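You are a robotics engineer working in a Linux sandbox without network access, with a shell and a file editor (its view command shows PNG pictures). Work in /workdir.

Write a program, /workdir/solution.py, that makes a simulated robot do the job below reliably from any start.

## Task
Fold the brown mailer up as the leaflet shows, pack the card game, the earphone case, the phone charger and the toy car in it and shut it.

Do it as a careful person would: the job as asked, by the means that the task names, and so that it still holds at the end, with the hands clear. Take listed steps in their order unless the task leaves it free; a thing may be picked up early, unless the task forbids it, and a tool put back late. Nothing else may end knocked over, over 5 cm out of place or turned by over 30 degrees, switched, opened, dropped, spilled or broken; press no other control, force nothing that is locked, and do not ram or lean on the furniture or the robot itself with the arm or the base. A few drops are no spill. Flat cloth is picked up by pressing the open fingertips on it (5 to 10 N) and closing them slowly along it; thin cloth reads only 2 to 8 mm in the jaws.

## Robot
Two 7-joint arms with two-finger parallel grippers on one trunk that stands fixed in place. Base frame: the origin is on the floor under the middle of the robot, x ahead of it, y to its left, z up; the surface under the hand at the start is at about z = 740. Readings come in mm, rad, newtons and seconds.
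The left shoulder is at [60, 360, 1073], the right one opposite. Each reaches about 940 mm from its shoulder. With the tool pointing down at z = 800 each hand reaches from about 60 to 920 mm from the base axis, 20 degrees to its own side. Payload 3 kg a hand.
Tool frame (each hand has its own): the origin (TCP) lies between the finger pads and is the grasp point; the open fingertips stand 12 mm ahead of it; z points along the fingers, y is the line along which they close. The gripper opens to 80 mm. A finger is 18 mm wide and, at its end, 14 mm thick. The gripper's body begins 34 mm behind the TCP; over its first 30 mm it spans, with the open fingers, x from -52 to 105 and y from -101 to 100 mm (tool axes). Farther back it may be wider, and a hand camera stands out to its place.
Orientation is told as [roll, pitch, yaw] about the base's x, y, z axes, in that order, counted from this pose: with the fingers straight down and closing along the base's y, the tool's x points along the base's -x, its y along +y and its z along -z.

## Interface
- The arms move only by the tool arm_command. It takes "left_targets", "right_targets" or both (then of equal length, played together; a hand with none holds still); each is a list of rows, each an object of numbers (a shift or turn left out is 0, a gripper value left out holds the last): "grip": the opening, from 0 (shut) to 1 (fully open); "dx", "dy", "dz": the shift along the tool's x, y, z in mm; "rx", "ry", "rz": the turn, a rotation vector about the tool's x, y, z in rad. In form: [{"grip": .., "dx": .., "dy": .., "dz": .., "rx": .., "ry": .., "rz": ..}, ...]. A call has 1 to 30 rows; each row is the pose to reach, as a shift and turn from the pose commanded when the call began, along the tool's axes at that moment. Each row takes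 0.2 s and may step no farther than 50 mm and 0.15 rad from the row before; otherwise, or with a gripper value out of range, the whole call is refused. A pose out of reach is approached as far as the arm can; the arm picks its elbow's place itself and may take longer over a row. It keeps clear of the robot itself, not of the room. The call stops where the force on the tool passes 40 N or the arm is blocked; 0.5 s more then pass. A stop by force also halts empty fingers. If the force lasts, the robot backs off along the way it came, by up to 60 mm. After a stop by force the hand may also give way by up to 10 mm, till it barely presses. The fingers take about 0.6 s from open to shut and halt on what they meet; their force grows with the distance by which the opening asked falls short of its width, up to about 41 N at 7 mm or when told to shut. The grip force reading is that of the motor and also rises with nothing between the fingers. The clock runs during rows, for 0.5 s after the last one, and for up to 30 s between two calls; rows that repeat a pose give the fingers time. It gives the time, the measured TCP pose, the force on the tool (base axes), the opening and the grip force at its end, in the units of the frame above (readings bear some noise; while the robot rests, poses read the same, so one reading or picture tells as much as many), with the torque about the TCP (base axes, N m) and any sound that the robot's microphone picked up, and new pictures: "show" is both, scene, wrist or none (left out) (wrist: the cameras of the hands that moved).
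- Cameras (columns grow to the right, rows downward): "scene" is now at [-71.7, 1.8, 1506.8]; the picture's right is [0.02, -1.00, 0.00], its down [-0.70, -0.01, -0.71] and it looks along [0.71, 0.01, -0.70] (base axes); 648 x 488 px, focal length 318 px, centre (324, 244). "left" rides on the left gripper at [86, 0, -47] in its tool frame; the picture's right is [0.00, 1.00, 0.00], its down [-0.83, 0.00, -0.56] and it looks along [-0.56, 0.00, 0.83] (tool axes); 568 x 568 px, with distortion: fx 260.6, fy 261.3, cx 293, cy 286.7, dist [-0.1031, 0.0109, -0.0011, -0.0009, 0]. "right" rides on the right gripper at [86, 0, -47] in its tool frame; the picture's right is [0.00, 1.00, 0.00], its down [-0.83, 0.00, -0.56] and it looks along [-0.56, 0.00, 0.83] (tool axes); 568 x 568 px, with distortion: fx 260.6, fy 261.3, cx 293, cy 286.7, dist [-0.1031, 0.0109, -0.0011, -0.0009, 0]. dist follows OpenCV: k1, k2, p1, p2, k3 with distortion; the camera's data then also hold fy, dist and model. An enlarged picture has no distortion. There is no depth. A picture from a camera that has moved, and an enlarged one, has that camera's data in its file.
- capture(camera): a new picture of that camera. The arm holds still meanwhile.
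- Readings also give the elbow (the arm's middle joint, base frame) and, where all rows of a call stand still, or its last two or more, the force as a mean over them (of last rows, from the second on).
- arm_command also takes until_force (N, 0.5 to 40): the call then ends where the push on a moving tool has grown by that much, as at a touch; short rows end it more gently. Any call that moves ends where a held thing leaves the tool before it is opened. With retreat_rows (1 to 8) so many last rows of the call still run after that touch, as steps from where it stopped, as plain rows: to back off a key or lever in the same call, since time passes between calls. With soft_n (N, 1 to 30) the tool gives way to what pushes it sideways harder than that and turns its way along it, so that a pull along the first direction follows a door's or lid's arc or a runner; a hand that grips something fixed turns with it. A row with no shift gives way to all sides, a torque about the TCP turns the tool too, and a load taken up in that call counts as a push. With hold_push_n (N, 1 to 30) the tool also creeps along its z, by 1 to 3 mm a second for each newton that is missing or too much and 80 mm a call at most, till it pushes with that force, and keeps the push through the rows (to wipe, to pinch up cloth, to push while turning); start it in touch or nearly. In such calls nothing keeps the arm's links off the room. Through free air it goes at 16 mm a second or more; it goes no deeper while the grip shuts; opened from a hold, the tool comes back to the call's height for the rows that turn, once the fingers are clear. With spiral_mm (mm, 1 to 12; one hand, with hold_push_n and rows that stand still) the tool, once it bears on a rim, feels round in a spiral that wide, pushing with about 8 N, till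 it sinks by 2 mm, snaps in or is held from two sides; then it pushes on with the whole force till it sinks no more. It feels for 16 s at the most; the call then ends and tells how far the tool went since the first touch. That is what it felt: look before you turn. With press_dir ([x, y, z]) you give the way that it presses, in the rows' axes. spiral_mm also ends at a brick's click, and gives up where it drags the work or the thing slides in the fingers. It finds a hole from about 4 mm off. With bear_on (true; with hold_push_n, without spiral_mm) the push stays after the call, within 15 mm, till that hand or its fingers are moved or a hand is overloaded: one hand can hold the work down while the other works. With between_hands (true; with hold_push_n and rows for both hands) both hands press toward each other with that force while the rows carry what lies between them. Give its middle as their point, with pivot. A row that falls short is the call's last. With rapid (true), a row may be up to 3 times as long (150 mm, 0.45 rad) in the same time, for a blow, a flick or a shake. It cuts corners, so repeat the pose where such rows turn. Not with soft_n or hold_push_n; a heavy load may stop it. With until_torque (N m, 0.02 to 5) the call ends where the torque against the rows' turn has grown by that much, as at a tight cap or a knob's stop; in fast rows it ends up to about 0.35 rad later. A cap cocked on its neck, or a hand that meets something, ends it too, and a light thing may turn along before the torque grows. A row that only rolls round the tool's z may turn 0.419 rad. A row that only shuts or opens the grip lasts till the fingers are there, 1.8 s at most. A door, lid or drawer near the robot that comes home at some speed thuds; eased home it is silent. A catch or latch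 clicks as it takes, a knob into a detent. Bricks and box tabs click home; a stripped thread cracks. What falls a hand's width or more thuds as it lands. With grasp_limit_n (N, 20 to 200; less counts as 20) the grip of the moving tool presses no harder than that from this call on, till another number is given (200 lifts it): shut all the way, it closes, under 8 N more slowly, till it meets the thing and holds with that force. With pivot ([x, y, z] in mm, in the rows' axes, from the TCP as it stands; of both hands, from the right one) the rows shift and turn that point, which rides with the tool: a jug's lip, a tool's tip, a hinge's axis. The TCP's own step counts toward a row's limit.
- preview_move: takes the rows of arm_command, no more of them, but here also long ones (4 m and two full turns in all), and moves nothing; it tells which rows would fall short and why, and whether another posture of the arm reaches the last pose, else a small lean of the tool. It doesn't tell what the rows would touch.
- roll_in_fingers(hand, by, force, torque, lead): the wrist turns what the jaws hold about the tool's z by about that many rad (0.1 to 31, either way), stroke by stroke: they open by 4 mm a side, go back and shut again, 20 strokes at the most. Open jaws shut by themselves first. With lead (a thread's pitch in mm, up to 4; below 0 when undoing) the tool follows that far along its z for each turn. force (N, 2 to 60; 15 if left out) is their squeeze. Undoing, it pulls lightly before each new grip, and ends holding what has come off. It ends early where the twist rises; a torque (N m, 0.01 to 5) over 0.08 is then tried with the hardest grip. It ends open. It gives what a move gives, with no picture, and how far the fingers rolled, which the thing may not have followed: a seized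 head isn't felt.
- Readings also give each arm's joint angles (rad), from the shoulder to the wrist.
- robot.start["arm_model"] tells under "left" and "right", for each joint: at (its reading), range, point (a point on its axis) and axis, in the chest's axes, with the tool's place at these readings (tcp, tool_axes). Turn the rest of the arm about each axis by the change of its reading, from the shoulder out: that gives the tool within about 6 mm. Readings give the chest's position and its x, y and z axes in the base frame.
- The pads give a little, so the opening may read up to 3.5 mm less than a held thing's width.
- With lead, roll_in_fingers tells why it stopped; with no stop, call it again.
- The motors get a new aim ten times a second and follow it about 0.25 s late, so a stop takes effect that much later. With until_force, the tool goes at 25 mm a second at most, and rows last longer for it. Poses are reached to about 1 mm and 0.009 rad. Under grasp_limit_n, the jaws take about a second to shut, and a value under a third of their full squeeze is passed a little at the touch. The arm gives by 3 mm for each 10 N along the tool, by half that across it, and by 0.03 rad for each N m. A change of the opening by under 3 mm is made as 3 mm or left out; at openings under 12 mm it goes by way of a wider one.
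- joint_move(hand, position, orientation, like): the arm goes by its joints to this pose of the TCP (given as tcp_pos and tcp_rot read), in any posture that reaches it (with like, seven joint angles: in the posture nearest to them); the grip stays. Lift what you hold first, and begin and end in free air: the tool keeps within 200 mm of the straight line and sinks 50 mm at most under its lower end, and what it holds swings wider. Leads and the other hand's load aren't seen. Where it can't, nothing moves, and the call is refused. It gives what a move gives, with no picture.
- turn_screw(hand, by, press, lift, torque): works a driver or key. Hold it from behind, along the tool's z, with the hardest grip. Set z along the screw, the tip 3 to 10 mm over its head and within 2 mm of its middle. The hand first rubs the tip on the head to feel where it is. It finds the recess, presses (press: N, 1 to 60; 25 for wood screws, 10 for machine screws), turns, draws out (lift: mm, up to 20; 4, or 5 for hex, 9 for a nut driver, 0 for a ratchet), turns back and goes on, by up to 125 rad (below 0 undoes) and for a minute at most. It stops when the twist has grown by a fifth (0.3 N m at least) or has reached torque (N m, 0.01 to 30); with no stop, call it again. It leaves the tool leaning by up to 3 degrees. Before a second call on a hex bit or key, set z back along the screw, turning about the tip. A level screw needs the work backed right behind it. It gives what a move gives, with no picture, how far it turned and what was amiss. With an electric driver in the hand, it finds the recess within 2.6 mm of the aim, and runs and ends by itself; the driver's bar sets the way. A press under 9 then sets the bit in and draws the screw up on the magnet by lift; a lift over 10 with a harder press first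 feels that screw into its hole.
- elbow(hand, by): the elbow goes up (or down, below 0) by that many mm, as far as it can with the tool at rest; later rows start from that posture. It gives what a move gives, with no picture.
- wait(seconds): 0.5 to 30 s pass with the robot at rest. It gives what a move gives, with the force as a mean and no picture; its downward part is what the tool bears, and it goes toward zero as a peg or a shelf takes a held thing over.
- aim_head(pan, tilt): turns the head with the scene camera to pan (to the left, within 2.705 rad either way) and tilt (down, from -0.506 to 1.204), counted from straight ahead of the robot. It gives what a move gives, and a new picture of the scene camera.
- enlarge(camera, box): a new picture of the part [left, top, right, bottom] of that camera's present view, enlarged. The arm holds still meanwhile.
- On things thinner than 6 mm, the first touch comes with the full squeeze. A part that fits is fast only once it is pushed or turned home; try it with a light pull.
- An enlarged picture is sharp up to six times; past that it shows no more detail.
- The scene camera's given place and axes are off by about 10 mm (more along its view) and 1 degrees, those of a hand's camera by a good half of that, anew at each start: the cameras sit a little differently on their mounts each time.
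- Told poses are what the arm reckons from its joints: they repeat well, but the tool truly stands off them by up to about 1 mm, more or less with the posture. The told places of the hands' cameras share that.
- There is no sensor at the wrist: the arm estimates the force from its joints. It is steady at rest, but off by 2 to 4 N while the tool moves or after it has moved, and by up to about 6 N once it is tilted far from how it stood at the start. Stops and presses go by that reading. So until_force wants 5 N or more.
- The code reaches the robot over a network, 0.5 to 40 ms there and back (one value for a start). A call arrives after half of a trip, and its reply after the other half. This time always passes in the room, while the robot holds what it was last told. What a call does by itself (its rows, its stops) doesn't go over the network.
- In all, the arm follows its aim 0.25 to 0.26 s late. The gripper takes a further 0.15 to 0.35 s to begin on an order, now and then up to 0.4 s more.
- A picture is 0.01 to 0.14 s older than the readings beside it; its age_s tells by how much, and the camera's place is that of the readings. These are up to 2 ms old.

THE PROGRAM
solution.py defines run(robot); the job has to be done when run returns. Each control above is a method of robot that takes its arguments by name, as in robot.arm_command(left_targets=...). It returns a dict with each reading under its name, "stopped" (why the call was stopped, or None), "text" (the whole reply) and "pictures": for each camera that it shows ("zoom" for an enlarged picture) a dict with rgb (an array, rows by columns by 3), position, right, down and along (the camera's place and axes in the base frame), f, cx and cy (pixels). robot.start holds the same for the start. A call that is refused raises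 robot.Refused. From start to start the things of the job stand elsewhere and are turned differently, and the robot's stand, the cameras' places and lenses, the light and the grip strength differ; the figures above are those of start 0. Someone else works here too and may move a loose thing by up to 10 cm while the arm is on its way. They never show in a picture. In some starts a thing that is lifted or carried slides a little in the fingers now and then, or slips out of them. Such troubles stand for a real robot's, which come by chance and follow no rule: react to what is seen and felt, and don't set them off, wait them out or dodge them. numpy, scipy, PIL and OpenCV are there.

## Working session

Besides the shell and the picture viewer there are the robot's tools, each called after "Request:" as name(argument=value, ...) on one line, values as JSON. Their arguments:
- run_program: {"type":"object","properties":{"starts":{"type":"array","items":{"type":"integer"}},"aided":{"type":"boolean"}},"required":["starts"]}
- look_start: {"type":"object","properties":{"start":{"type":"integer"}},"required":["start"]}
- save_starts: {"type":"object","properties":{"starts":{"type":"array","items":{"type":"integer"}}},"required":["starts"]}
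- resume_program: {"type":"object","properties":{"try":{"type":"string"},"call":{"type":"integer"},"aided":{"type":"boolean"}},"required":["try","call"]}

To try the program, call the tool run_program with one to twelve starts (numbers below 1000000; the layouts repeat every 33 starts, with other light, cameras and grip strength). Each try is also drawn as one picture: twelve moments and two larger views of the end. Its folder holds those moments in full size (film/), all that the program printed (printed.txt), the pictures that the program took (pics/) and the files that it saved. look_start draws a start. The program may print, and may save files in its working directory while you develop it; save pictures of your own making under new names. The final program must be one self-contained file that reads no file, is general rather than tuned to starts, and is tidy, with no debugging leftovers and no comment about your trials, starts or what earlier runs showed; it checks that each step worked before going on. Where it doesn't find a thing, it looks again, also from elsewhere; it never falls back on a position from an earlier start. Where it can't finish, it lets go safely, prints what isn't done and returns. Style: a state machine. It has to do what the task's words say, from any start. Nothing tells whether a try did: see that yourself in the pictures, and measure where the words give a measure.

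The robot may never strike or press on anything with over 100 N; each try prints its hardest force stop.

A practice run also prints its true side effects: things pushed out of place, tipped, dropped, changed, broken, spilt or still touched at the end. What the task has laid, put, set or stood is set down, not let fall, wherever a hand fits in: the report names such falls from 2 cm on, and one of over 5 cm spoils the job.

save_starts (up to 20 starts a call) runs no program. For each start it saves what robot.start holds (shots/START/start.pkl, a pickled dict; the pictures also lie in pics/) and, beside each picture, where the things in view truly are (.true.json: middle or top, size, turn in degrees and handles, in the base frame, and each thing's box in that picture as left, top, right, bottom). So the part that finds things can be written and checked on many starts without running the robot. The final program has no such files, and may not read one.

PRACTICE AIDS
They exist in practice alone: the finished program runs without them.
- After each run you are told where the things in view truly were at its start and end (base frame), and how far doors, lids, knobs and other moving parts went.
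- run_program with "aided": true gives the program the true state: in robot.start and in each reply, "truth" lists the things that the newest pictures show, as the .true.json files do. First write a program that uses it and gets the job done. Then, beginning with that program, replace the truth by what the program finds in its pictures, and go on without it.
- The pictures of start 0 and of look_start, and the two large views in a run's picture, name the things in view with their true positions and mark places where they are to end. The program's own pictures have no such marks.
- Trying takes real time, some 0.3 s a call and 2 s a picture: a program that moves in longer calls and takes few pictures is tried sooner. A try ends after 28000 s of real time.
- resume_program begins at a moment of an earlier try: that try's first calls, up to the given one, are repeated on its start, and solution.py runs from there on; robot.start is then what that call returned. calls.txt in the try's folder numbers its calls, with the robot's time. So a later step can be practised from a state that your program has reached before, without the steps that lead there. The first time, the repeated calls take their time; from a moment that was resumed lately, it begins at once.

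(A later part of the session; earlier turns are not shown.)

```bash
cd /workdir && cat cho.py && cat exp/e24.py && cat exp/e23.py
```

```text
import numpy as np
from scipy.spatial.transform import Rotation as Rot
D=np.pi/180
R0=np.diag([-1.,1,-1])
def rv(v): return Rot.from_rotvec(v).as_matrix()
def Rz(a): return rv([0,0,a*D])
def V(*a): return np.array(a,float)
def cs(a): return V(np.cos(a*D),np.sin(a*D))
def T(yaw=0,lx=0,ly=0): return rv([-ly*D,lx*D,0])@Rz(yaw)@R0
def P(at,R,gap=None,off=(0,0,12)): return (V(*at)-R@V(*off),R,gap)
UP=(-9,0,12); LOW=(9,0,12)
def front_arc(th,x=-70):
    c,s=cs(th); lam=np.interp(th,[100,170],[30,18]); R=T(90,np.interp(th,[40,80],[-8,0]),-lam)
    if th<=60: return P((x,-56.5-58*c-1.5*s+8,1.5+58*s-1.5*c-13.9),R,0,UP)
    r=np.interp(th,[60,120,180],[42,46,47]); y,z=-56.5-r*c-1.5*s,1.5+r*s-1.5*c
    z+=max(0,18*np.sin((th+lam-180)*D))
    return P((x,y,z),R,0,UP)
def fold_front(b):
    Rh=T(270,0,25); R=T(90,-8,-30); x=-70; h=lambda z:P((50,21,z),Rh,50,LOW)
    b.move(left=[h(50),h(9)],right=[P((x,-128,60),R,0,UP),P((x,-126,10),R,0,UP)])
    b.move(left=[h(5),h(-5)],right=[P((x,-122,-8),R,0,UP),P((x,-112,-21),R,0,UP)],step=[16,6])
    b.move(right=[P((x,-106.5,-21),R,0,UP)]+[front_arc(a) for a in (0,10,20,30,40,50,60,75,90,105,120,135,147)],step=12); b.wait(6); b.see('F150')
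    b.move(right=[front_arc(a) for a in (140,120,100,80)]+[P((x,-110,75),R,0,UP)],step=20)
    b.move(left=[h(20),P((0,120,70),Rh)],step=[10,40]); b.see('F rel')
def back_arc(th,x=-62,lam=None):
    c,s=cs(th); lam=lam or np.interp(th,[0,20,45,90],[45,55,62,55]); out=np.interp(x,[-60,-30],[-9,0])
    if th<=40: return P((x,56.5+58*c+1.5*s-7,1.5+58*s-1.5*c-7),T(270,out,lam),0,UP)
    r=np.interp(th,[40,90,150],[47,45,47])
    return P((x,56.5+r*c+1.5*s,1.5+r*s-1.5*c),T(270,out,lam),0,UP)
def fold_back(b):
    x=-62; h=lambda y,z,l=24:P((45,y,z),T(90,0,-l),50,LOW); w=lambda y,z,lam=30,x=x:P((x,y,z),T(270,np.interp(x,[-60,-30],[-9,0]),lam),0,UP)
    b.move(right=[h(-40,85),h(5,80),h(-5,30),h(-18,9)],left=[w(200,70),w(260,60),w(290,50),w(289,10)])
    b.move(right=[h(-18,5),h(-18,-6)],left=[w(285,-8),w(275,-21)],step=[16,6])
    b.move(left=[w(268,-21),w(266,5),w(260,45),w(244,88,40),w(220,125,52),w(185,150,60),w(155,110,60),w(132,60,58),w(120,20,52),w(116,-5,48)],step=25); b.see('B in')
    b.move(left=[w(107,-5,48)]+[back_arc(a) for a in (10,20,30,40,52,65,80)],step=14)
    b.move(left=[back_arc(*a) for a in ((92,-60,49),(105,-50,42),(118,-30,39),(128,-6,38),(136,-8,37))],right=[h(-18,-6,l) for l in (25,26,27,28,29)],step=12); b.see('B135')
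    b.move(left=[back_arc(a,-8,36) for a in (138,141,144,146,146)],right=[h(-16,10,29),h(-10,30,30),h(-8,55,32),h(-4,80,35),h(0,88,36)],step=14); b.see('B145')
    b.move(right=[h(-50,80,36),h(-120,70,36),h(-200,80,25)])
    b.move(left=[back_arc(a,-8,l) for a,l in ((148,31),(154,25),(160,20),(165,16))],step=8); b.wait(12); b.see('B152')
    b.move(left=[back_arc(a,-8,l) for a,l in ((155,22),(140,30),(120,37),(100,38),(80,38))]+[w(115,40,38,-8),w(200,50,38,-8)],step=25); b.see('B rel')
def M(s,at,yaw,out=0,back=0,gap=None,off=(0,0,12)):
    """pose for the right side (s=1), mirrored for the left (s=-1)"""
    return P((s*at[0],at[1],at[2]),T(90+s*(yaw-90),s*out,back),gap,(off[0],s*off[1],off[2]))
def holder(s,F=90,z=0,gap=0,x=68):
    c,n=cs(F); r=38+z
    return M(s,(-x-z*.47,-56.5-r*c,1.5+r*n),0,-25,F-90,gap)
def front_ear(s,e,far=0):
    c,n=cs(e); r=np.interp(e,[0,40,150],[44,39,38]); d=np.interp(e,[0,90,165],[14,13,12])+far
    return M(s,(90+r*c+d*n,-56.5+r*n-d*c,32),np.interp(e,[0,120],[150,138]),np.interp(e,[0,120],[20,8]),0,0)
def back_ear(s,e,far=0):
    c,n=cs(e); k=lambda *v:np.interp(e,[15,60,140],v); d=k(19,14,10)+far; r=k(44,39,38)
    return M(s,(90+r*c+d*n,60-r*n+d*c,k(28,33,34)),k(180,152,110),k(34,26,7),k(-22,-12,-13),0)
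def about(p,point,v):
    R=rv(V(*v)*D); return (R@(p[0]-point)+point,R@p[1],p[2])
def up(p,d): return (p[0]+V(0,0,d),p[1],p[2])
def drawn(p,d): return (p[0]-d*p[1][:,2],p[1],p[2])
def fold_ears(b,s,pull=20):
    W='right' if s>0 else 'left'; mv=lambda way,**k:b.move(**{W:way},**k)
    mv([M(s,(150,-90,100),150,20,0,0),front_ear(s,0,18)])
    mv([front_ear(s,e) for e in (0,20,40,60,80,100,120,140,155,166)],step=14); b.see('front ear')
    mv([up(front_ear(s,155,2),45),M(s,(150,10,85),165,30,-10,0),M(s,(180,75,50),180,34,-22),M(s,(168,104,32),180,34,-22),back_ear(s,-25,6)],step=30)
    mv([back_ear(s,e) for e in (-20,0,20,40,60,80,100,120,140,155,170,180)],step=14); b.see('back ear')
    g=lambda y,z,gap:M(s,(91,y,z),90,0,-5,gap)
    mv([up(back_ear(s,165,2),45),g(25,88,44),g(25,88,44),g(36,40,44)]+[g(36,40,0)]*4,step=25); b.see('pinch')
    mv([about(g(36,40,0),V(0,56.5,1.5),(a*pull,0,0)) for a in (.3,.6,.8,1)],until_force=12); b.see('pull')
    mv([b.here(W,30)]*3+[up(b.here(W),70)],step=25); b.see('ears')
def moved(p,x,y,w,z=0): return (Rz(w)@p[0]+V(x,y,z),Rz(w)@p[1],p[2])
def carry(b,h,grip,x,y,yaw,lift=6):
    d=b.M.T@(V(x,y,740)-b.o); w0=np.arctan2(b.M[1,0],b.M[0,0])/D; n=int(abs(yaw-w0)/8)+2
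    b.move(**{h:[up(grip,lift)]+[moved(grip,d[0]*f,d[1]*f,(yaw-w0)*f,lift) for f in np.linspace(0,1,n)[1:]]+[moved(grip,d[0],d[1],yaw-w0,0)]*2},step=[12]+[40]*(n-1)+[10,10],turn=.145)
    b.frame(x,y,yaw)
def gap(p,g): return (p[0],p[1],g)
def strip_point(o,al,r):
    """point of the inner wall's outer face, r from its fold, with the outer wall at o and the two top folds at al in all"""
    return V(93.3,1.5)+58*cs(o)+7*cs(o+al/2)+r*cs(o+al)+1.5*cs(o+al-90)
def side_pose(s,xz,lean,gap,corner):
    return M(s,(xz[0],-8,xz[1]),90,lean,-8,gap,(0,gap/2+corner,12))
def fold_side(b,s,grip):
    W,H=('right','left') if s>0 else ('left','right'); mv=lambda way,**k:b.move(**{W:way},**k)
    p=lambda x,z,lean=22,gap=0,corner=14:side_pose(s,(x,z),lean,gap,corner)
    roll=lambda a:about(grip,V(-93*s,0,0),(0,-a*s,0))
    b.move(**{W:[p(232,90),p(232,40)],H:[roll(0),roll(6.5)]})
    mv([p(228,22),p(219,15),p(207,15)],step=12); b.see('under')
    b.move(**{W:[p(207,22),side_pose(s,strip_point(16,13,57)+V(-5,-9),22,0,14)],H:[roll(5),roll(0)]},step=12)
    way=[side_pose(s,strip_point(24,20,57)+V(-5,-9),22,0,14)]
    way+=[side_pose(s,strip_point(o,al,47),25,g,14) for o,al,g in ((34,28,10),(45,36,25),(58,48,40),(70,60,55))]
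    mv(way,step=14); b.see('up')
    b.move(**{W:[side_pose(s,strip_point(o,al,r),lean,g,c) for o,al,r,lean,g,c in ((82,72,46,25,62,12),(90,85,45,25,62,6),(90,100,44,22,60,0))]},step=12); b.see('over')
    close_side(b,s)
def close_side(b,s):
    W='right' if s>0 else 'left'; mv=lambda way,**k:b.move(**{W:way},**k)
    way=[]
    for al,lean in ((115,14),(130,5),(145,-4),(158,-10)):
        q=strip_point(90,al,42); way.append(side_pose(s,q,lean,(98.5-q[0])/np.cos(lean*D)+1,0))
    c=lambda g,lean,z=25,x=95.:M(s,(x-max(g,9)/2,-8,z),90,lean,-8,g)
    b.heard=[]
    mv(way+[c(19,-7,25,97.5),c(14,-4,25,96),c(9,-1),c(4,0),c(4,0),c(4,0)],step=[8]*4+[3]*6); b.see('clamp')
    q=lambda x,z,y=-28:M(s,(x,y,z),90,0,0,30)
    for x in (115,119,123):
        mv([b.here(W,30),q(92,27),q(x,27),q(x,20),q(x,10),q(x,10)],step=[10,20,5,3,3,3]); b.see('push')
        mv([q(95,12),q(89.8,27)],step=[6,10])
        if b.heard: break
    mv([q(89.8,100,-20)]); b.see('done')
def take(b,s,x,F=86):
    H='left' if s>0 else 'right'
    b.move(**{H:[holder(s,F,55,36,x),holder(s,F,0,36,x)]+[holder(s,F,0,0,x)]*3+[holder(s,90,0,0,x)]},step=[40,20]+[10]*4)
    return holder(s,90,0,0,x)
def leave(b,s,x):
    H='left' if s>0 else 'right'
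    b.move(**{H:[holder(s,90,0,30,x)]*2+[holder(s,90,60,30,x)]},step=25)
HINGE=V(0,56.5,59.4)
def with_lid(p,phi): return about(p,HINGE,(90-phi,0,0))
def wing_pinch(s,w,phi,gap,r=31,l=70):
    return with_lid(about(M(s,(82+r,56.5,59.4+l),180,25,0,gap),V(82*s,56.5,0),(0,0,-s*w)),phi)
def wing_push(s,w,phi,off=0,r=49,l=72,at=0):
    """closed fingers on the wing: across its free edge, or with their front corner on its face"""
    c,n=cs(w); p=with_lid(P((82+r*c+1.5*n+off,56.5-r*n+1.5*c,59.4+l),np.eye(3),off=(0,0,0)),phi)[0]
    return M(s,p,180,35,np.interp(phi,[35,110],[-20,15]),0,(-9,at,12))
def both(b,f,rows,**kw):
    return b.move(left=[f(-1,*r) for r in rows],right=[f(1,*r) for r in rows],**kw)
def fold_wings(b,phi=111):
    both(b,wing_pinch,[(0,phi,50,85,85),(0,phi,50)],step=25); b.see('at wings')
    both(b,wing_pinch,[(0,phi,6)]*4+[(w,phi,6) for w in (7,14,21,28,35,42,49,55)]); b.see('prebent')
    both(b,wing_pinch,[(42,phi,6),(30,phi,20),(22,phi,36),(15,phi,36,80,75)],step=20)
    both(b,wing_push,[(20,phi,25),(20,phi,25),(20,phi,25),(20,phi,8)],step=20); b.see('behind')
    both(b,wing_push,[(w,phi-d) for w,d in ((22,0),(35,1),(48,2),(60,3),(72,4),(88,5))],step=9); b.see('bent')
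    both(b,wing_push,[(70,phi-5),(50,phi-5),(42,phi-5,8)],step=9); b.see('eased')
    face=lambda s,w,p,l,off=0:wing_push(s,w,p,off,38,l,14)
    both(b,face,[(42,phi-5,82,8),(50,phi-7,82),(65,phi-10,82),(80,phi-14,82),(97,90,81)],step=8); b.see('squeezed')
    both(b,face,[(97,p,l) for p,l in ((82,79),(74,78),(66,78))],step=10); b.see('half')
    both(b,face,[(97,p,l) for p,l in ((58,78),(50,78),(43,78),(37,78))],step=10); b.see('lowered')
    both(b,face,[(90,37,78,25),(90,65,78,60)],step=[10,30]); b.see('wings')
def tuck_push(t,phi,lean,r=40,off=1.5):
    """closed fingers with their rear edge at this place of the tuck flap"""
    u=lambda a:V(0,-np.cos(a*D),np.sin(a*D))
    return P(HINGE+110*u(phi)+r*u(phi-t)+off*u(phi-t+90),T(90,0,-lean),0,UP)
def tuck_catch(t,phi,lean):
    u=lambda a:V(0,-np.cos(a*D),np.sin(a*D))
    return P(HINGE+110*u(phi)+52.6*u(phi-t)+1.5*u(phi-t+90),T(90,0,-lean),0,(2,0,12))
def on_lid(phi,l=62,x=-40,lean=40,d=0):
    c,n=cs(phi)
    return P(HINGE+V(x,-l*c+(1.5+d)*n,l*n+(1.5+d)*c),T(270,0,lean),0,LOW)
def aside(p,x): return (p[0]+V(x,0,0),p[1],p[2])
def backstop(y,z,g=70): return P((0,y,z),T(270,0,28),g,UP)
def bend_tuck(b,now,e=42):
    stop=backstop; k=min(now,e)
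    b.move(left=[P((-110,100,150),T(320,-15,15),70),stop(90,110),stop(70,46),stop(58,46)],right=[P((120,-30,210),T(130,15,-5),0),P((40,0,245),T(100,0,0),0),tuck_catch(0,now+18,0),tuck_catch(0,now+10,4)],step=[40,40,25,10]); b.see('stop')
    b.move(right=[tuck_catch(*a) for a in ((0,now+3,14),(3,k-2,22),(12,k-2,25),(25,(2*k+e)/3,25),(38,(k+2*e)/3,25),(52,e,23),(64,e,20))],step=10); b.see('caught')
    b.move(right=[tuck_push(t,e,l,41.6) for t,l in ((78,16),(92,12),(104,10),(116,10))],step=10); b.see('prebent')
def straddle(t,phi,r=29,lean=24):
    """open jaws over the lid's front corner: one fingertip on the tuck flap, one on the lid"""
    u=lambda a:V(0,-np.cos(a*D),np.sin(a*D))
    a=HINGE+110*u(phi)+r*u(phi-t)+1.5*u(phi-t+90)
    g=(1.5-(a-HINGE)@u(phi+90))/(u(180-lean)@u(phi+90))
    return P(a,T(180,0,-lean),max(g,38),(0,max(g,38)/2,12))
def fold_tuck(b,now=42,e=42):
    bend_tuck(b,now,e)
    b.move(right=[tuck_push(t,p,l,r) for t,p,l,r in ((90,e,10,41.6),(65,e,12,41),(40,e+1,15,40))],step=16)
    b.move(right=[P((0,-70,160),T(100,0,-25),30),P((0,-60,165),T(140,0,-28),55),up(straddle(50,e+2),20)]); b.see('off')
    b.move(right=[straddle(t,p) for t,p in ((50,e+2),(56,e-2),(66,e-2),(78,e-2),(90,e-2),(100,e-2),(110,e-2),(120,e-3),(122,e-4),(122,e-4))],step=[15]+[4]*9); b.see('wrapped')
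    b.move(right=[straddle(t,p) for t,p in ((122,33),(120,28),(118,24),(116,20))],step=5); b.see('entered')
    top=lambda phi,d=0:P(HINGE+V(0,-92*np.cos(phi*D),92*np.sin(phi*D)+1.5+d),T(180,0,0),0)
    here=b.here('right')
    b.move(right=[up(gap(here,50),4)]*2+[up(gap(here,50),45),top(34)],left=[backstop(75,60),P((-60,110,130),T(290,-10,15)),P((-150,130,150),T(320,-10,15))],step=20); b.see('let go')
    b.move(right=[top(p) for p in (24,16,8,0)]+[top(0,-4)],step=[8,8,8,6,3]); b.see('pressed')
    b.move(right=[top(0,10),top(0,80)],step=[8,30]); b.see('shut')
def ready(s,g=80): return M(s,(150,-20,190),180,5,0,g)
PACK=(('card game',45,17,10,-34,3),('earphone case',44,20,12,33,3),('toy car',30,19,15,-34,20),('phone charger',36,20,15,33,23))
def pack_item(b,at,yaw,width,height,depth,x,floor):
    """at, yaw: the item's place and long axis in the mailer frame"""
    R=T((yaw%180),0,0); z=5+height-depth; over=P((*at,110),R,width+26); via=lambda g:P((max(at[0]*.6,120),-25,115),T(90),g)
    b.move(right=[over]); b.snap('right')
    b.move(right=[P((*at,z+22),R),P((*at,z),R)],step=[30,8])
    b.move(right=[P((*at,z),R,0)],grasp_limit_n=25); b.see('gripped')
    lean=-6*np.sign(x) if floor<10 else 0
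    put=lambda d,g=None:P((x,2,floor+height/2+d),T(90,lean,0),g,(0,0,12-depth+height/2))
    b.move(right=[P((*at,z+15),R),gap(over,None),via(None),put(85)],step=[8,30,35,35]); b.snap('right')
    b.move(right=[put(14)],step=25)
    b.move(right=[put(-1)],step=5,until_force=7); b.see('put')
    here=b.here('right',width+8)
    b.move(right=[here,here,drawn(here,25),put(90),via(80)],step=[10,10,12,30,40]); b.see('packed')
def _snap(s,*hs):
    for h in hs:
        r=s.r.capture(camera=h); s.truth(r,tag='cam '+h)
Bot.snap=_snap
def main(b,robot):
    b.frame(563,119,-90)
    fold_wings(b,110); b.snap('left','right'); b.wait(3); b.locate()
    if min(b.ang['Lw'],b.ang['Rw'])<80: return
    fold_tuck(b,90-b.ang['lid'])
    b.move(left=[ready(-1)],right=[ready(1)]); b.snap('left','right'); b.wait(3); b.see('end')
def _snap(s,*hs):
    for h in hs:
        r=s.r.capture(camera=h); s.truth(r,tag='cam '+h)
Bot.snap=_snap
def items(b):
    for n in ('card game','earphone case','toy car','phone charger'):
        t=b.things.get(n)
        if t: print('   ',n,(b.M.T@(np.array(t['centre'])-b.o)).round(1),t['yaw'],t['tilt'])
def main(b,robot):
    b.frame(562,119,-90); b.joints=1
    b.move(left=[ready(-1)],right=[ready(1)]); b.snap('left','right'); b.locate()
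    b.move(left=[M(-1,(240,-20,190),180,5,0,80)])
    for name,width,height,depth,x,floor in PACK:
        b.truth(robot.capture(camera='scene')); t=b.things.get(name)
        if t is None: b.snap('right'); t=b.things[name]
        w=t['yaw']+(90 if name=='card game' else 0); c=np.array(t['centre'],float)
        if name=='phone charger': c[:2]-=9*cs(w)
        pack_item(b,(b.M.T@(c-b.o))[:2],w-np.arctan2(b.M[1,0],b.M[0,0])/D,width,height,depth,x,floor); items(b)
    b.move(left=[ready(-1)],right=[ready(1)],grasp_limit_n=200); b.snap('left','right'); items(b); b.locate()
    b.move(left=[M(-1,(200,50,180),180,25,10,50)],right=[M(1,(200,50,180),180,25,10,50)])
    fold_wings(b,90-b.ang.get('lid',-21)); b.snap('left','right'); b.locate()
    fold_tuck(b)
    b.move(left=[ready(-1)],right=[ready(1)]); b.snap('left','right'); b.wait(3); b.see('end')
```

```bash
cd /workdir && cat sur.py && cat sb.py && cat t5.py && cat t7.py && cat clr.py
```

```text
"""Own MuJoCo stand-in: hinged blank + two compliant floating hands, same calls as the robot."""
import numpy as np, mujoco, cv2, pickle
from scipy.spatial.transform import Rotation as Rot
D=np.pi/180
R0=np.diag([-1.,1,-1])
def mir(P,sx=1,sy=1): return [(x*sx,y*sy) for x,y in P]
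def box(x0,x1,y0,y1): return [(x0,y0),(x1,y0),(x1,y1),(x0,y1)]
EAR=[(90,61.5),(143,61.5),(143,97),(118,111),(90,113)]
WING=[(82,117),(96,121),(110,131),(122,146),(131,165),(131,201),(82,218)]
TUCK=[(-77,224.4),(77,224.4),(77,257),(71,271),(57,277),(-57,277),(-71,271),(-77,257)]
# name: parent, polygon, pivot, axis, hinge length
PAN={'F':('base',box(-90,90,-114.5,-56.5),(0,-56.5),(-1,0),180),'B':('base',box(-90,90,56.5,114.4),(0,56.5),(1,0),180),
     'lid':('B',box(-82,82,114.4,224.4),(0,114.4),(1,0),164),'tuck':('lid',TUCK,(0,224.4),(1,0),154)}
for n,s in (('L',-1),('R',1)):
    PAN[n+'Fe']=('F',mir(EAR,s,-1),(90*s,-86),(0,-s),54); PAN[n+'Be']=('B',mir(EAR,s,1),(90*s,86),(0,-s),54)
    PAN[n+'o']=('base',mir(box(93.3,151.3,-57.5,57.5),s),(93.3*s,0),(0,-s),113)
    PAN[n+'t']=(n+'o',mir(box(151.3,158.3,-54.5,54.5),s),(151.3*s,0),(0,-s),110)
    PAN[n+'i']=(n+'t',mir([(158.3,-54.3),(214.2,-51),(214.2,51),(158.3,54.3)],s),(158.3*s,0),(0,-s),110)
    PAN[n+'w']=('lid',mir(WING,s),(82*s,167),(0,-s),101)
ITEMS={'card game':((45,68,17),.06,'.1 .6 .2'),'earphone case':((58,44,20),.05,'.15 .15 .15'),'phone charger':((64,36,20),.05,'.95 .95 .95'),'toy car':((70,30,19),.04,'.8 .1 .1')}
def f(a): return ' '.join('%.6g'%v for v in np.ravel(a))
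def xml(P):
    A=[]; t=1.4
    def panel(n):
        poly=box(-93,93,-56.5,56.5) if n=='base' else PAN[n][1]
        A.append(f'<mesh name="{n}" vertex="{f([(x/1e3,y/1e3,z/1e3) for x,y in poly for z in (-t,t)])}"/>')
        pp=np.array(poly)/1e3; lo,hi=pp.min(0),pp.max(0)
        isbox=len(poly)==4 and n[1:]!='i'
        g=f'type="box" pos="{f([*(lo+hi)/2,0])}" size="{f([*(hi-lo)/2,t/1e3])}"' if isbox else f'type="mesh" mesh="{n}"'
        s=f'<geom name="{n}" {g} density="{P["dens"]}" friction="{P["mu"]}" rgba=".8 .6 .35 1"/>'
        if n!='base':
            _,_,pv,ax,L=PAN[n]; k=P['k']*L/180/(15*D)
            s+=f'<joint name="{n}" pos="{f([pv[0]/1e3,pv[1]/1e3,0])}" axis="{f([*ax,0])}" stiffness="{k}" damping="{k*.008}" frictionloss="{k*15*D*P["band"]}" armature="2e-5" range="{P["neg"]} 179" solreffriction=".004 1" solimpfriction=".999 .9999 .001" solreflimit=".004 1"/>'
        return s+''.join(f'<body name="{c}">{panel(c)}</body>' for c in PAN if PAN[c][0]==n)
    x,y,w=P['pose']
    B=f'<body name="base" pos="{x/1e3} {y/1e3} .7415" euler="0 0 {w}"><freejoint/>{panel("base")}</body>'
    for sg,nm in ((1,'p'),(-1,'m')):
        A.append(f'<mesh name="fu{nm}" vertex="{f([(x*w_/1e3,sg*y/1e3,z/1e3) for x in (-1,1) for y,z,w_ in ((2,-6,9),(14,-6,9),(26,-26,10.5),(26,-34,10.5),(11,-34,10.5),(11,-26,10.5))])}"/>')
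    A.append(f'<mesh name="palm" vertex="{f([(x*a/1e3,y*b/1e3,z/1e3) for x in (-1,1) for y in (-1,1) for a,b,z in ((13,94,-34),(20,101,-45),(22,100,-90),(20,90,-110))])}"/>')
    E=''; ACT=''
    for h in ('left','right'):
        fing=''
        for sg,nm in ((1,'p'),(-1,'m')):
            fing+=f'''<body name="{h}{nm}" gravcomp="1"><joint name="{h}{nm}" type="slide" axis="0 {sg} 0" range="0 .04" damping="60" armature=".5"/>
            <geom name="{h}.pad{nm}" type="box" pos="0 {sg*.004} .003" size=".0092 .004 .0092" mass=".01" friction="{P['mup']}" rgba=".15 .15 .15 1"/>
            <geom name="{h}.tip{nm}" type="box" pos="0 {sg*.011} .003" size=".009 .003 .009" mass=".01" friction="{P['muf']}"/>
            <geom name="{h}.fing{nm}" type="mesh" mesh="fu{nm}" mass=".01" friction="{P['muf']}"/></body>'''
        B+=f'''<body name="{h}T" mocap="true"/><body name="{h}" gravcomp="1"><freejoint name="{h}"/><inertial pos="0 0 0" mass="2" diaginertia=".022 .022 .022"/>
        <geom name="{h}.palm" type="mesh" mesh="palm" friction="{P['muf']}"/><geom name="{h}.flange" type="cylinder" pos="0 0 -.1" size=".032 .012"/>
        <geom name="{h}.wrist" type="cylinder" pos="0 0 -.19" size=".046 .078"/><geom name="{h}.box" type="box" pos="-.042 0 -.065" size=".011 .016 .02" rgba=".2 .2 .2 1"/>
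        <geom name="{h}.cam" type="box" pos=".095 0 -.065" euler="0 -34 0" size=".013 .021 .013" rgba=".2 .2 .2 1"/><geom name="{h}.stalk" type="capsule" fromto=".03 0 -.095 .085 0 -.072" size=".005" rgba=".2 .2 .2 1"/>
        <geom name="{h}.pilot" type="capsule" fromto="-.03 -.03 -.135 -.065 -.065 -.128" size=".018"/>{fing}</body>'''
        E+=f'<weld body1="{h}T" body2="{h}" solref="-700 -60" solimp=".5 .5 .001"/><joint joint1="{h}p" joint2="{h}m" solref=".004 1" solimp=".99 .99 .001"/>'
        ACT+=f'<position name="{h}" joint="{h}p" kp="40000" forcerange="-{2*P["grip"]} {2*P["grip"]}"/>'
    for n in 'LR':
        for j in 'oti': E+=f'<joint name="{n}{j}" joint1="{n}{j}" polycoef="1.5708 0 0 0 0" active="false" solref=".004 1" solimp=".99 .99 .001"/>'
    for n,(sz,m,c) in ITEMS.items():
        if n in P['items']:
            x,y,z,w=P['items'][n]
            B+=f'<body name="{n}" pos="{x/1e3} {y/1e3} {z/1e3}" euler="0 0 {w}"><freejoint/><geom name="{n}" type="box" size="{f(np.array(sz)/2e3)}" mass="{m}" friction=".6" rgba="{c} 1"/></body>'
    e=P['edge']/1e3
    return f'''<mujoco><option timestep=".001" integrator="implicitfast" cone="elliptic" impratio="10" noslip_iterations="{P['noslip']}"/>
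    <default><geom solref=".004 1" solimp=".98 .999 .0005" rgba=".9 .9 .9 1" friction=".5"/></default><asset>{''.join(A)}</asset>
    <worldbody><geom name="table" type="box" pos="{e+.4} .3 .725" size=".4 .8 .015" friction="{P['mu']}" rgba=".5 .56 .56 1"/>{B}</worldbody><equality>{E}</equality><actuator>{ACT}</actuator></mujoco>'''
DEF=dict(pose=(600,150,0),edge=420,k=.175,band=.143,keep=.556,mu=.55,muf=1.1,mup=.6,dens=180,neg=-179,grip=41,items={},noslip=2,creep=12)
class Sim:
    class Refused(Exception): pass
    def __init__(s,**kw):
        s.P=dict(DEF,**kw); s.m=m=mujoco.MjModel.from_xml_string(xml(s.P)); s.d=d=mujoco.MjData(m)
        s.adr=np.array([m.joint(n).qposadr[0] for n in PAN]); s.cmd={}; s.aim={}; s.g={}
        for h,y in (('left',300),('right',-250)):
            s.cmd[h]=(np.array([560.,y,1050]),R0.copy()); s.aim[h]=[s.cmd[h][0].copy(),Rot.from_matrix(R0)]; s.g[h]=80
            a=m.joint(h).qposadr[0]; d.qpos[a:a+3]=s.cmd[h][0]/1e3; d.qpos[a+3:a+7]=np.roll(s.aim[h][1].as_quat(),1)
            for k in 'pm': d.qpos[m.joint(h+k).qposadr[0]]=.04
        s.rest=np.zeros(len(PAN)); s.span=s.rest+15; s.fixed=s.rest>1
        s.frames=[]; s.every=0; s.view=dict(az=-60,el=25,dist=520); s.touch={}; s.peak={h:0 for h in s.cmd}; s.latched=set(); s.track=[]
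        if s.P.get('erect'): s.erect(**s.P['erect'])
        s.tick(s.cmd,10); s.start=s.read(None)
    def place(s,h,p,R):
        s.cmd[h]=(p.copy(),R.copy()); s.aim[h]=[p.copy(),Rot.from_matrix(R)]; a=s.m.joint(h).qposadr[0]
        s.d.qpos[a:a+3]=p/1e3; s.d.qpos[a+3:a+7]=np.roll(s.aim[h][1].as_quat(),1); s.tick(s.cmd,1)
    def setang(s,**a):
        for n,v in a.items():
            j=s.m.joint(n).qposadr[0]; s.d.qpos[j]=v*D; s.m.qpos_spring[j]=v*D; i=list(PAN).index(n); s.rest[i]=v; s.span[i]=max(15,abs(v)*1.3)
    def erect(s,lid=-21,**kw):
        fx=[n for n in PAN if n not in ('lid','tuck','Lw','Rw')]; s.setang(lid=lid,**{n:90 for n in fx},**kw)
        for n in fx: s.fixed[list(PAN).index(n)]=True; s.m.joint(n).stiffness[:]=8; s.m.joint(n).damping[:]=.05
        for k in 'LR':
            s.latched.add(k)
            for j in 'oti': s.d.eq_active[s.m.equality(k+j).id]=1
    def ang(s): return {n:s.d.qpos[a]/D for n,a in zip(PAN,s.adr)}
    def pose(s,n='base'):
        b=s.d.body(n); R=b.xmat.reshape(3,3); return b.xpos*1e3,R
    def force(s,h):
        F=np.zeros(3); c6=np.zeros(6); m,d=s.m,s.d; root=m.body(h).id
        for i in range(d.ncon):
            c=d.contact[i]; r1,r2=m.body_rootid[m.geom_bodyid[c.geom1]],m.body_rootid[m.geom_bodyid[c.geom2]]
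            if (r1==root)==(r2==root): continue
            mujoco.mj_contactForce(m,d,i,c6); v=c.frame.reshape(3,3).T@c6[:3]; F+=v if r2==root else -v
            a,b=m.geom(c.geom1).name,m.geom(c.geom2).name
            if r2==root: a,b=b,a
            if a.split('.')[1][:3] not in ('pad','tip','fin') or '.' in b or b=='table' or getattr(s,'all',0): s.touch[a+'>'+b]=max(s.touch.get(a+'>'+b,0),c6[0])
        return F
    def tick(s,goal,n=1,sense=False):
        m,d=s.m,s.d
        for _ in range(n):
            for i,h in enumerate(('left','right')):
                a=s.aim[h]; a[0]+=(goal[h][0]-a[0])*.1
                if _==0 or True: a[1]=a[1]*Rot.from_rotvec((a[1].inv()*Rot.from_matrix(goal[h][1])).as_rotvec()*.1)
                d.mocap_pos[i]=a[0]/1e3; d.mocap_quat[i]=np.roll(a[1].as_quat(),1)
                d.ctrl[i]+=np.clip((s.g[h]-(7 if s.g[h]==0 else 0))/2e3-d.ctrl[i],-.0007,.0007) if d.time>0 else .04
            mujoco.mj_step(m,d,10)
            th=d.qpos[s.adr]/D; c=s.rest
            f=lambda t:np.minimum(t-33,np.maximum(.482*t-8.4,0))
            c=np.maximum(c,np.where(c>=0,np.maximum(.482*th-8.4,f(th)),f(th))); c=np.minimum(c,np.where(c<=0,np.minimum(.482*th+8.4,-f(-th)),-f(-th)))
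            c=c+np.where(th>120,np.maximum(0,.482*th-8.4+s.P['creep']-c),0)*.01/4
            s.span=np.maximum(s.span,abs(th-c)); s.rest=c
            m.qpos_spring[s.adr]=np.where(s.fixed,90,th-15*(th-c)/s.span)*D
            A=dict(zip(PAN,th))
            for k in 'LR':
                if k not in s.latched and A[k+'o']>84 and A[k+'o']+A[k+'t']+A[k+'i']>265:
                    s.latched.add(k)
                    for j in 'oti': d.eq_active[m.equality(k+j).id]=1
            if s.every and round(d.time*100)%round(s.every*100)==0: s.snap('%.1f'%d.time)
    def read(s,stopped):
        r={'stopped':stopped,'text':'','time':s.d.time,'pictures':{}}
        for h in s.cmd:
            p,R=s.pose(h); r[h+'_tcp_pos']=p.round(1); r[h+'_tcp_rot']=Rot.from_matrix(R@R0).as_euler('xyz').round(3)
            r[h+'_wrist_force']=s.force(h).round(1); r[h+'_finger_gap']=round(2e3*s.d.qpos[s.m.joint(h+'p').qposadr[0]],1)
        return r
    def arm_command(s,left_targets=None,right_targets=None,until_force=None,show=None,grasp_limit_n=None,**kw):
        rows={h:t for h,t in (('left',left_targets),('right',right_targets)) if t}; n=len(next(iter(rows.values())))
        assert n<=30; base=dict(s.cmd); stopped=None; F0={h:s.force(h) for h in rows}
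        if grasp_limit_n:
            for h in rows: s.m.actuator_forcerange[s.m.actuator(h).id]=np.array([-2,2])*min(grasp_limit_n,s.P['grip'])
        for k in range(n):
            prev=dict(s.cmd); new=dict(s.cmd); sub=4
            for h in rows:
                w=rows[h][k]; p,R=base[h]
                new[h]=(p+R@[w.get(a,0) for a in ('dx','dy','dz')],R@Rot.from_rotvec([w.get(a,0) for a in ('rx','ry','rz')]).as_matrix())
                dist=np.linalg.norm(new[h][0]-prev[h][0])
                assert dist<=50.01 and Rot.from_matrix(prev[h][1].T@new[h][1]).magnitude()<=.1501,(h,k)
                if 'grip' in w:
                    if dist<.01: sub=max(sub,int(abs(w['grip']*80-s.g[h])/7)+2)
                    s.g[h]=w['grip']*80
                if until_force: sub=max(sub,int(dist/25/.05))
            s.track.append((s.d.time,new))
            for j in range(1,sub+1):
                for u in range(5):
                    fr=(j-1+(u+1)/5)/sub
                    if u in (0,2): s.cmd={h:(prev[h][0]+(new[h][0]-prev[h][0])*fr,prev[h][1]@Rot.from_rotvec(Rot.from_matrix(prev[h][1].T@new[h][1]).as_rotvec()*fr).as_matrix()) for h in new}
                    s.tick(s.cmd)
                for h in s.cmd:
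                    F=s.force(h); s.peak[h]=max(s.peak[h],np.linalg.norm(F))
                    if np.linalg.norm(F)>40: stopped='force'
                    if until_force and h in rows and (F0[h]-F)@(new[h][0]-prev[h][0])>until_force*max(1e-6,np.linalg.norm(new[h][0]-prev[h][0])): stopped='touch'
                if stopped: break
            if stopped:
                s.cmd={h:(s.pose(h)[0].copy(),s.pose(h)[1].copy()) if h in rows else s.cmd[h] for h in s.cmd}; break
            s.cmd=new
        s.tick(s.cmd,50); return s.read(stopped)
    def wait(s,seconds): s.tick(s.cmd,int(seconds*100)); return s.read(None)
    def image(s,az,el,dist,at=(0,30,50),size=(400,300),fov=.42):
        p,R=s.pose(); w=np.arctan2(R[1,0],R[0,0]); M=Rot.from_euler('z',w).as_matrix()
        c=(np.array([p[0],p[1],740])+M@np.array(at,float))/1e3; u=M@[np.cos(el*D)*np.cos(az*D),np.cos(el*D)*np.sin(az*D),np.sin(el*D)]
        o=c+u*dist*3/1e3; rt=np.cross([0,0,1],u); rt/=np.linalg.norm(rt); up=np.cross(u,rt); W,H=size
        X,Y=np.meshgrid(np.linspace(-1,1,W)*fov/3,np.linspace(1,-1,H)*fov/3*H/W)
        v=X[...,None]*rt+Y[...,None]*up-u; gid=np.full((H,W),-1); ds=np.full((H,W),1e9); nm=np.zeros((H,W,3))
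        for g,(pts,eq) in enumerate(s.hulls()):
            Rg=s.d.geom_xmat[g].reshape(3,3); q=pts@Rg.T+s.d.geom_xpos[g]-o; z=-q@u
            cx=(q@rt/z/(fov/3)+1)/2*W; cy=H/2-q@up/z/(fov/3)*W/2
            sl=(slice(max(0,int(cy.min())-1),max(0,int(cy.max())+2)),slice(max(0,int(cx.min())-1),max(0,int(cx.max())+2))) if g else (slice(None),slice(None))
            vv=v[sl]
            if not vv.size: continue
            N=eq[:,:3]@Rg.T; den=vv@N.T; t=-(N@(o-s.d.geom_xpos[g])+eq[:,3])/np.where(abs(den)<1e-12,1e-12,den)
            tin=np.where(den<0,t,-1e9); k=tin.argmax(-1); tin=tin.max(-1); ok=(tin<np.where(den>0,t,1e9).min(-1))&(tin<ds[sl])
            ds[sl][ok]=tin[ok]; gid[sl][ok]=g; nm[sl][ok]=N[k[ok]]
        gid=gid.ravel()
        L=u*.6+up*.7+rt*.3; sh=.45+.55*np.abs(nm.reshape(-1,3)@(L/np.linalg.norm(L)))
        im=np.where(gid[:,None]>=0,s.m.geom_rgba[gid][:,:3]*sh[:,None],.25).reshape(H,W,3); g=gid.reshape(H,W)
        im[:-1,:-1][(g[:-1,:-1]!=g[1:,:-1])|(g[:-1,:-1]!=g[:-1,1:])]*=.45
        return np.ascontiguousarray((im[...,::-1]*255).astype(np.uint8))
    def hulls(s):
        if not hasattr(s,'H'):
            from scipy.spatial import ConvexHull
            s.H=[]; m=s.m; A=np.linspace(0,2*np.pi,12,endpoint=False)
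                z=m.geom_size[g]; t=m.geom_type[g]
                if t==7: i=m.geom_dataid[g]; P=m.mesh_vert[m.mesh_vertadr[i]:m.mesh_vertadr[i]+m.mesh_vertnum[i]].astype(float)
                elif t==6: P=np.array([[a,b,c] for a in (-1,1) for b in (-1,1) for c in (-1,1)])*z
                else: P=np.array([[z[0]*np.cos(a),z[0]*np.sin(a),c*(z[1]+(z[0]*.7 if t==3 else 0))] for a in A for c in (-1,1)])
                s.H.append((P,np.unique(ConvexHull(P).equations.round(6),axis=0)))
        return s.H
    def snap(s,tag='',**kw):
        im=s.image(**dict(s.view,**kw)); cv2.putText(im,str(tag),(3,14),0,.45,(0,255,255)); s.frames.append(im)
    def film(s,cols=4,out='/workdir/pics/m.png'):
        fr=s.frames+[s.frames[0]*0]*(-len(s.frames)%cols)
        cv2.imwrite(out,np.vstack([np.hstack(fr[i:i+cols]) for i in range(0,len(fr),cols)]))
    def state(s): return pickle.dumps((s.d.qpos.copy(),s.d.qvel.copy(),s.d.ctrl.copy(),s.d.time,s.m.qpos_spring.copy(),s.d.eq_active.copy(),s.cmd,s.aim,s.g,s.latched,s.rest,s.span))
    def restore(s,b):
        s.d.qpos[:],s.d.qvel[:],s.d.ctrl[:],s.d.time,s.m.qpos_spring[:],s.d.eq_active[:],s.cmd,s.aim,s.g,s.latched,s.rest,s.span=pickle.loads(b)
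        s.tick(s.cmd,1); s.start=s.read(None)
    def truth(s):
        p,R=s.pose(); a=s.ang()
        return dict(x=p[0],y=p[1],z=p[2],yaw=np.arctan2(R[1,0],R[0,0])/D,tilt=np.arccos(min(1,R[2,2]))/D,ang=a)
"""Bot for the stand-in"""
import time,sys; from sur import *; from lib import Bot,rpy2R,logR
import numpy as np
class SB(Bot):
    quiet=False; err=np.zeros(3)
    def move(s,step=40,turn=.13,**kw):
        ways={h:[(s.o+s.M@w[0],s.M@w[1],w[2]) for w in kw.pop(h)] for h in ('left','right') if h in kw}
        n=max(map(len,ways.values()))
        ways={h:w+[w[-1]]*(n-len(w)) for h,w in ways.items()}
        r=s.run(ways,step=step,turn=turn,say=False,**kw)
        if r['stopped']=='force': s.stops+=1; s.quiet or print('   STOP')
        return r
    def dense(s,h,way,step,turn):
        st=np.resize(step,len(way)) if np.ndim(step) else [step]*len(way); p,R=s.p[h],s.R[h]; cnt=[]
        for w,t in zip(way,st):
            cnt.append(int(max(np.ceil(np.linalg.norm(w[0]-p)/t-1e-6),np.ceil(np.linalg.norm(logR(R.T@w[1]))/turn-1e-6),1))); p,R=w[0],w[1]
        return cnt
    stops=0
    def locate(s):
        q=s.r.truth(); s.frame(q['x']+s.err[0],q['y']+s.err[1],q['yaw']+s.err[2]); s.ang=q['ang']
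    def see(s,tag,**kw):
        q=s.r.truth(); r=s.r; s.ang=q['ang']; s.log=getattr(s,'log',{}); s.log[tag]=q
        if s.quiet: return
        d=s.M.T@(np.array([q['x'],q['y'],q['z']])-s.o)
        print('%-8s t%.0f d(%.0f %.0f %.0f) yaw%.0f tilt%.0f'%(tag,r.d.time,*d,q['yaw'],q['tilt']),' '.join('%s=%.0f'%kv for kv,fx in zip(q['ang'].items(),r.fixed) if abs(kv[1])>2.5 and not fx),'| pk %.0f %.0f'%tuple(r.peak.values()),*['%s:%.0f'%(k.replace('left','L').replace('right','R'),v) for k,v in r.touch.items()],*(() if r.fixed.any() else r.latched))
        r.touch={}; r.peak={h:0 for h in r.peak}; r.snap(tag,**kw)
from sb import *; from cho import *
def make(x=560,y=120,w=-90,**kw):
    at=lambda a,z,k:(*(V(x,y,0)+Rz(w)@V(a,0,0))[:2],740+z,w+k)
    it={'earphone case':at(-33,13.1,90),'card game':at(-33,31.7,0),'phone charger':at(33,13.1,90),'toy car':at(33,32.7,90)}
    kw.setdefault('erect',dict(lid=-21,Lw=3))
    s=Sim(pose=(x,y,w),items=it,**kw); b=SB(s); b.locate(); s.view=dict(az=-25,el=18,dist=480,at=(0,10,100)); return s,b
if __name__=='__main__':
    s,b=make()
    b.move(left=[M(-1,(220,60,180),180,30,10,50)],right=[M(1,(220,60,180),180,30,10,50)])
    fold_wings(b); fold_tuck(b,90-b.ang['lid']); b.wait(2); b.see('end'); s.film(5)
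from t5 import *
for seed in range(int(sys.argv[1]),int(sys.argv[2])):
    r=np.random.default_rng(seed); lid=r.uniform(-30,-10)
    kw=dict(mu=r.uniform(.3,.7),muf=r.uniform(.7,1.3),mup=r.uniform(.6,1.2),k=.175*r.uniform(.7,1.4),erect=dict(lid=lid,Lw=r.uniform(-3,6),Rw=r.uniform(-3,6)))
    s,b=make(**kw); b.quiet=True; b.err=r.uniform(-1,1,3)*[2.5,2.5,1.2]; b.locate()
    b.move(left=[M(-1,(220,60,180),180,30,10,50)],right=[M(1,(220,60,180),180,30,10,50)])
    fold_wings(b,90-lid+r.uniform(-3,3)); w=b.log['wings']; b.locate(); fold_tuck(b,90-b.ang['lid']+r.uniform(-2,2)); b.wait(2); b.see('end'); a=b.ang; e=b.log['wrapped']['ang']
    print(seed,'mu %.2f muf %.2f k %.2f'%(kw['mu'],kw['muf'],kw['k']),b.err,'wings: lid %.0f %.0f %.0f d(%.0f %.0f %.0f)'%(w['ang']['lid'],w['ang']['Lw'],w['ang']['Rw'],w['x']-560,w['y']-120,w['yaw']+90),'wrap %.0f %.0f'%(e['lid'],e['tuck']),'end',*['%.0f'%a[k] for k in ('lid','tuck','Lw','Rw')],'stops',b.stops,'pk %.0f %.0f'%tuple(s.peak.values()),flush=True)
"""hand-to-hand clearance of a choreography"""
from sur import *; from cho import *; import cho
S=Sim(pose=(5000,0,0)); m,d=S.m,S.d
G={h:[g for g in range(m.ngeom) if m.geom(g).name.startswith(h+'.')] for h in ('left','right')}
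from scipy.spatial import cKDTree,ConvexHull
def cloud():
    out=[]; nm=[]; p0,Q0=S.pose('left'); rng=np.random.default_rng(0)
    for g in G['left']:
        pts=S.hulls()[g][0]; pts=((pts@d.geom_xmat[g].reshape(3,3).T+d.geom_xpos[g])*1e3-p0)@Q0
        for t in pts[ConvexHull(pts).simplices]:
            n=int(max(np.linalg.norm(t-np.roll(t,1,0),axis=1))/5)+1
            q=np.array([(t[0]*i+t[1]*j+t[2]*(n-i-j))/n for i in range(n+1) for j in range(n+1-i)]); out.append(q); nm+=[m.geom(g).name[5:]]*len(q)
    out=np.vstack(out); _,k=np.unique((out/5).round(),axis=0,return_index=True); return out[k],np.array(nm)[k]
CL,NM=cloud(); FG=np.array([n[:3] in ('pad','tip','fin') for n in NM])*np.sign(CL[:,1])
def dist(L,R):
    A,B=[(CL+np.outer(FG,[0,((g or 0)-80)/2,0]))@Q.T+p for p,Q,g in (L,R)]
    dd,k=cKDTree(A).query(B,distance_upper_bound=120); i=dd.argmin()
    return (dd[i],NM[k[i]]+'/'+NM[i]) if dd[i]<120 else (120,'')
class Clr:
    def __init__(s,**k): s.c=dict({'left':P((-400,0,200),T(0),0),'right':P((400,0,200),T(180),0)},**k); s.heard=[]; s.best=(999,'')
    def move(s,step=0,turn=0,until_force=0,**k):
        s.heard.append(1)
        for i in range(max(map(len,k.values()))):
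            new=dict(s.c)
            for h in k:
                w=k[h][min(i,len(k[h])-1)]; new[h]=(w[0],w[1],s.c[h][2] if w[2] is None else w[2])
            for f in (.33,.66,1):
                mix=lambda h:(s.c[h][0]*(1-f)+new[h][0]*f,s.c[h][1]@rv(Rot.from_matrix(s.c[h][1].T@new[h][1]).as_rotvec()*f),new[h][2])
                s.best=min(s.best,dist(mix('left'),mix('right'))+(i,))
            s.c=new
    def see(s,t,**k): print('%-9s %4.0f'%(t,s.best[0]),*s.best[1:]); s.best=(999,'')
    def wait(s,*a): pass
    locate=wait
    def here(s,h,g=None): return s.c[h][:2]+(g,)
if __name__=='__main__':
    b=Clr(); fold_front(b); fold_back(b)
    for s,x in ((-1,68),(1,58)):
        b=Clr(); g=take(b,s,x); fold_ears(b,s); fold_side(b,s,g)
    print(dist(holder(1,90,0,0,58),side_pose(1,strip_point(90,158,42),-10,30,0)))
    b=Clr(); fold_wings(b); fold_tuck(b)
```

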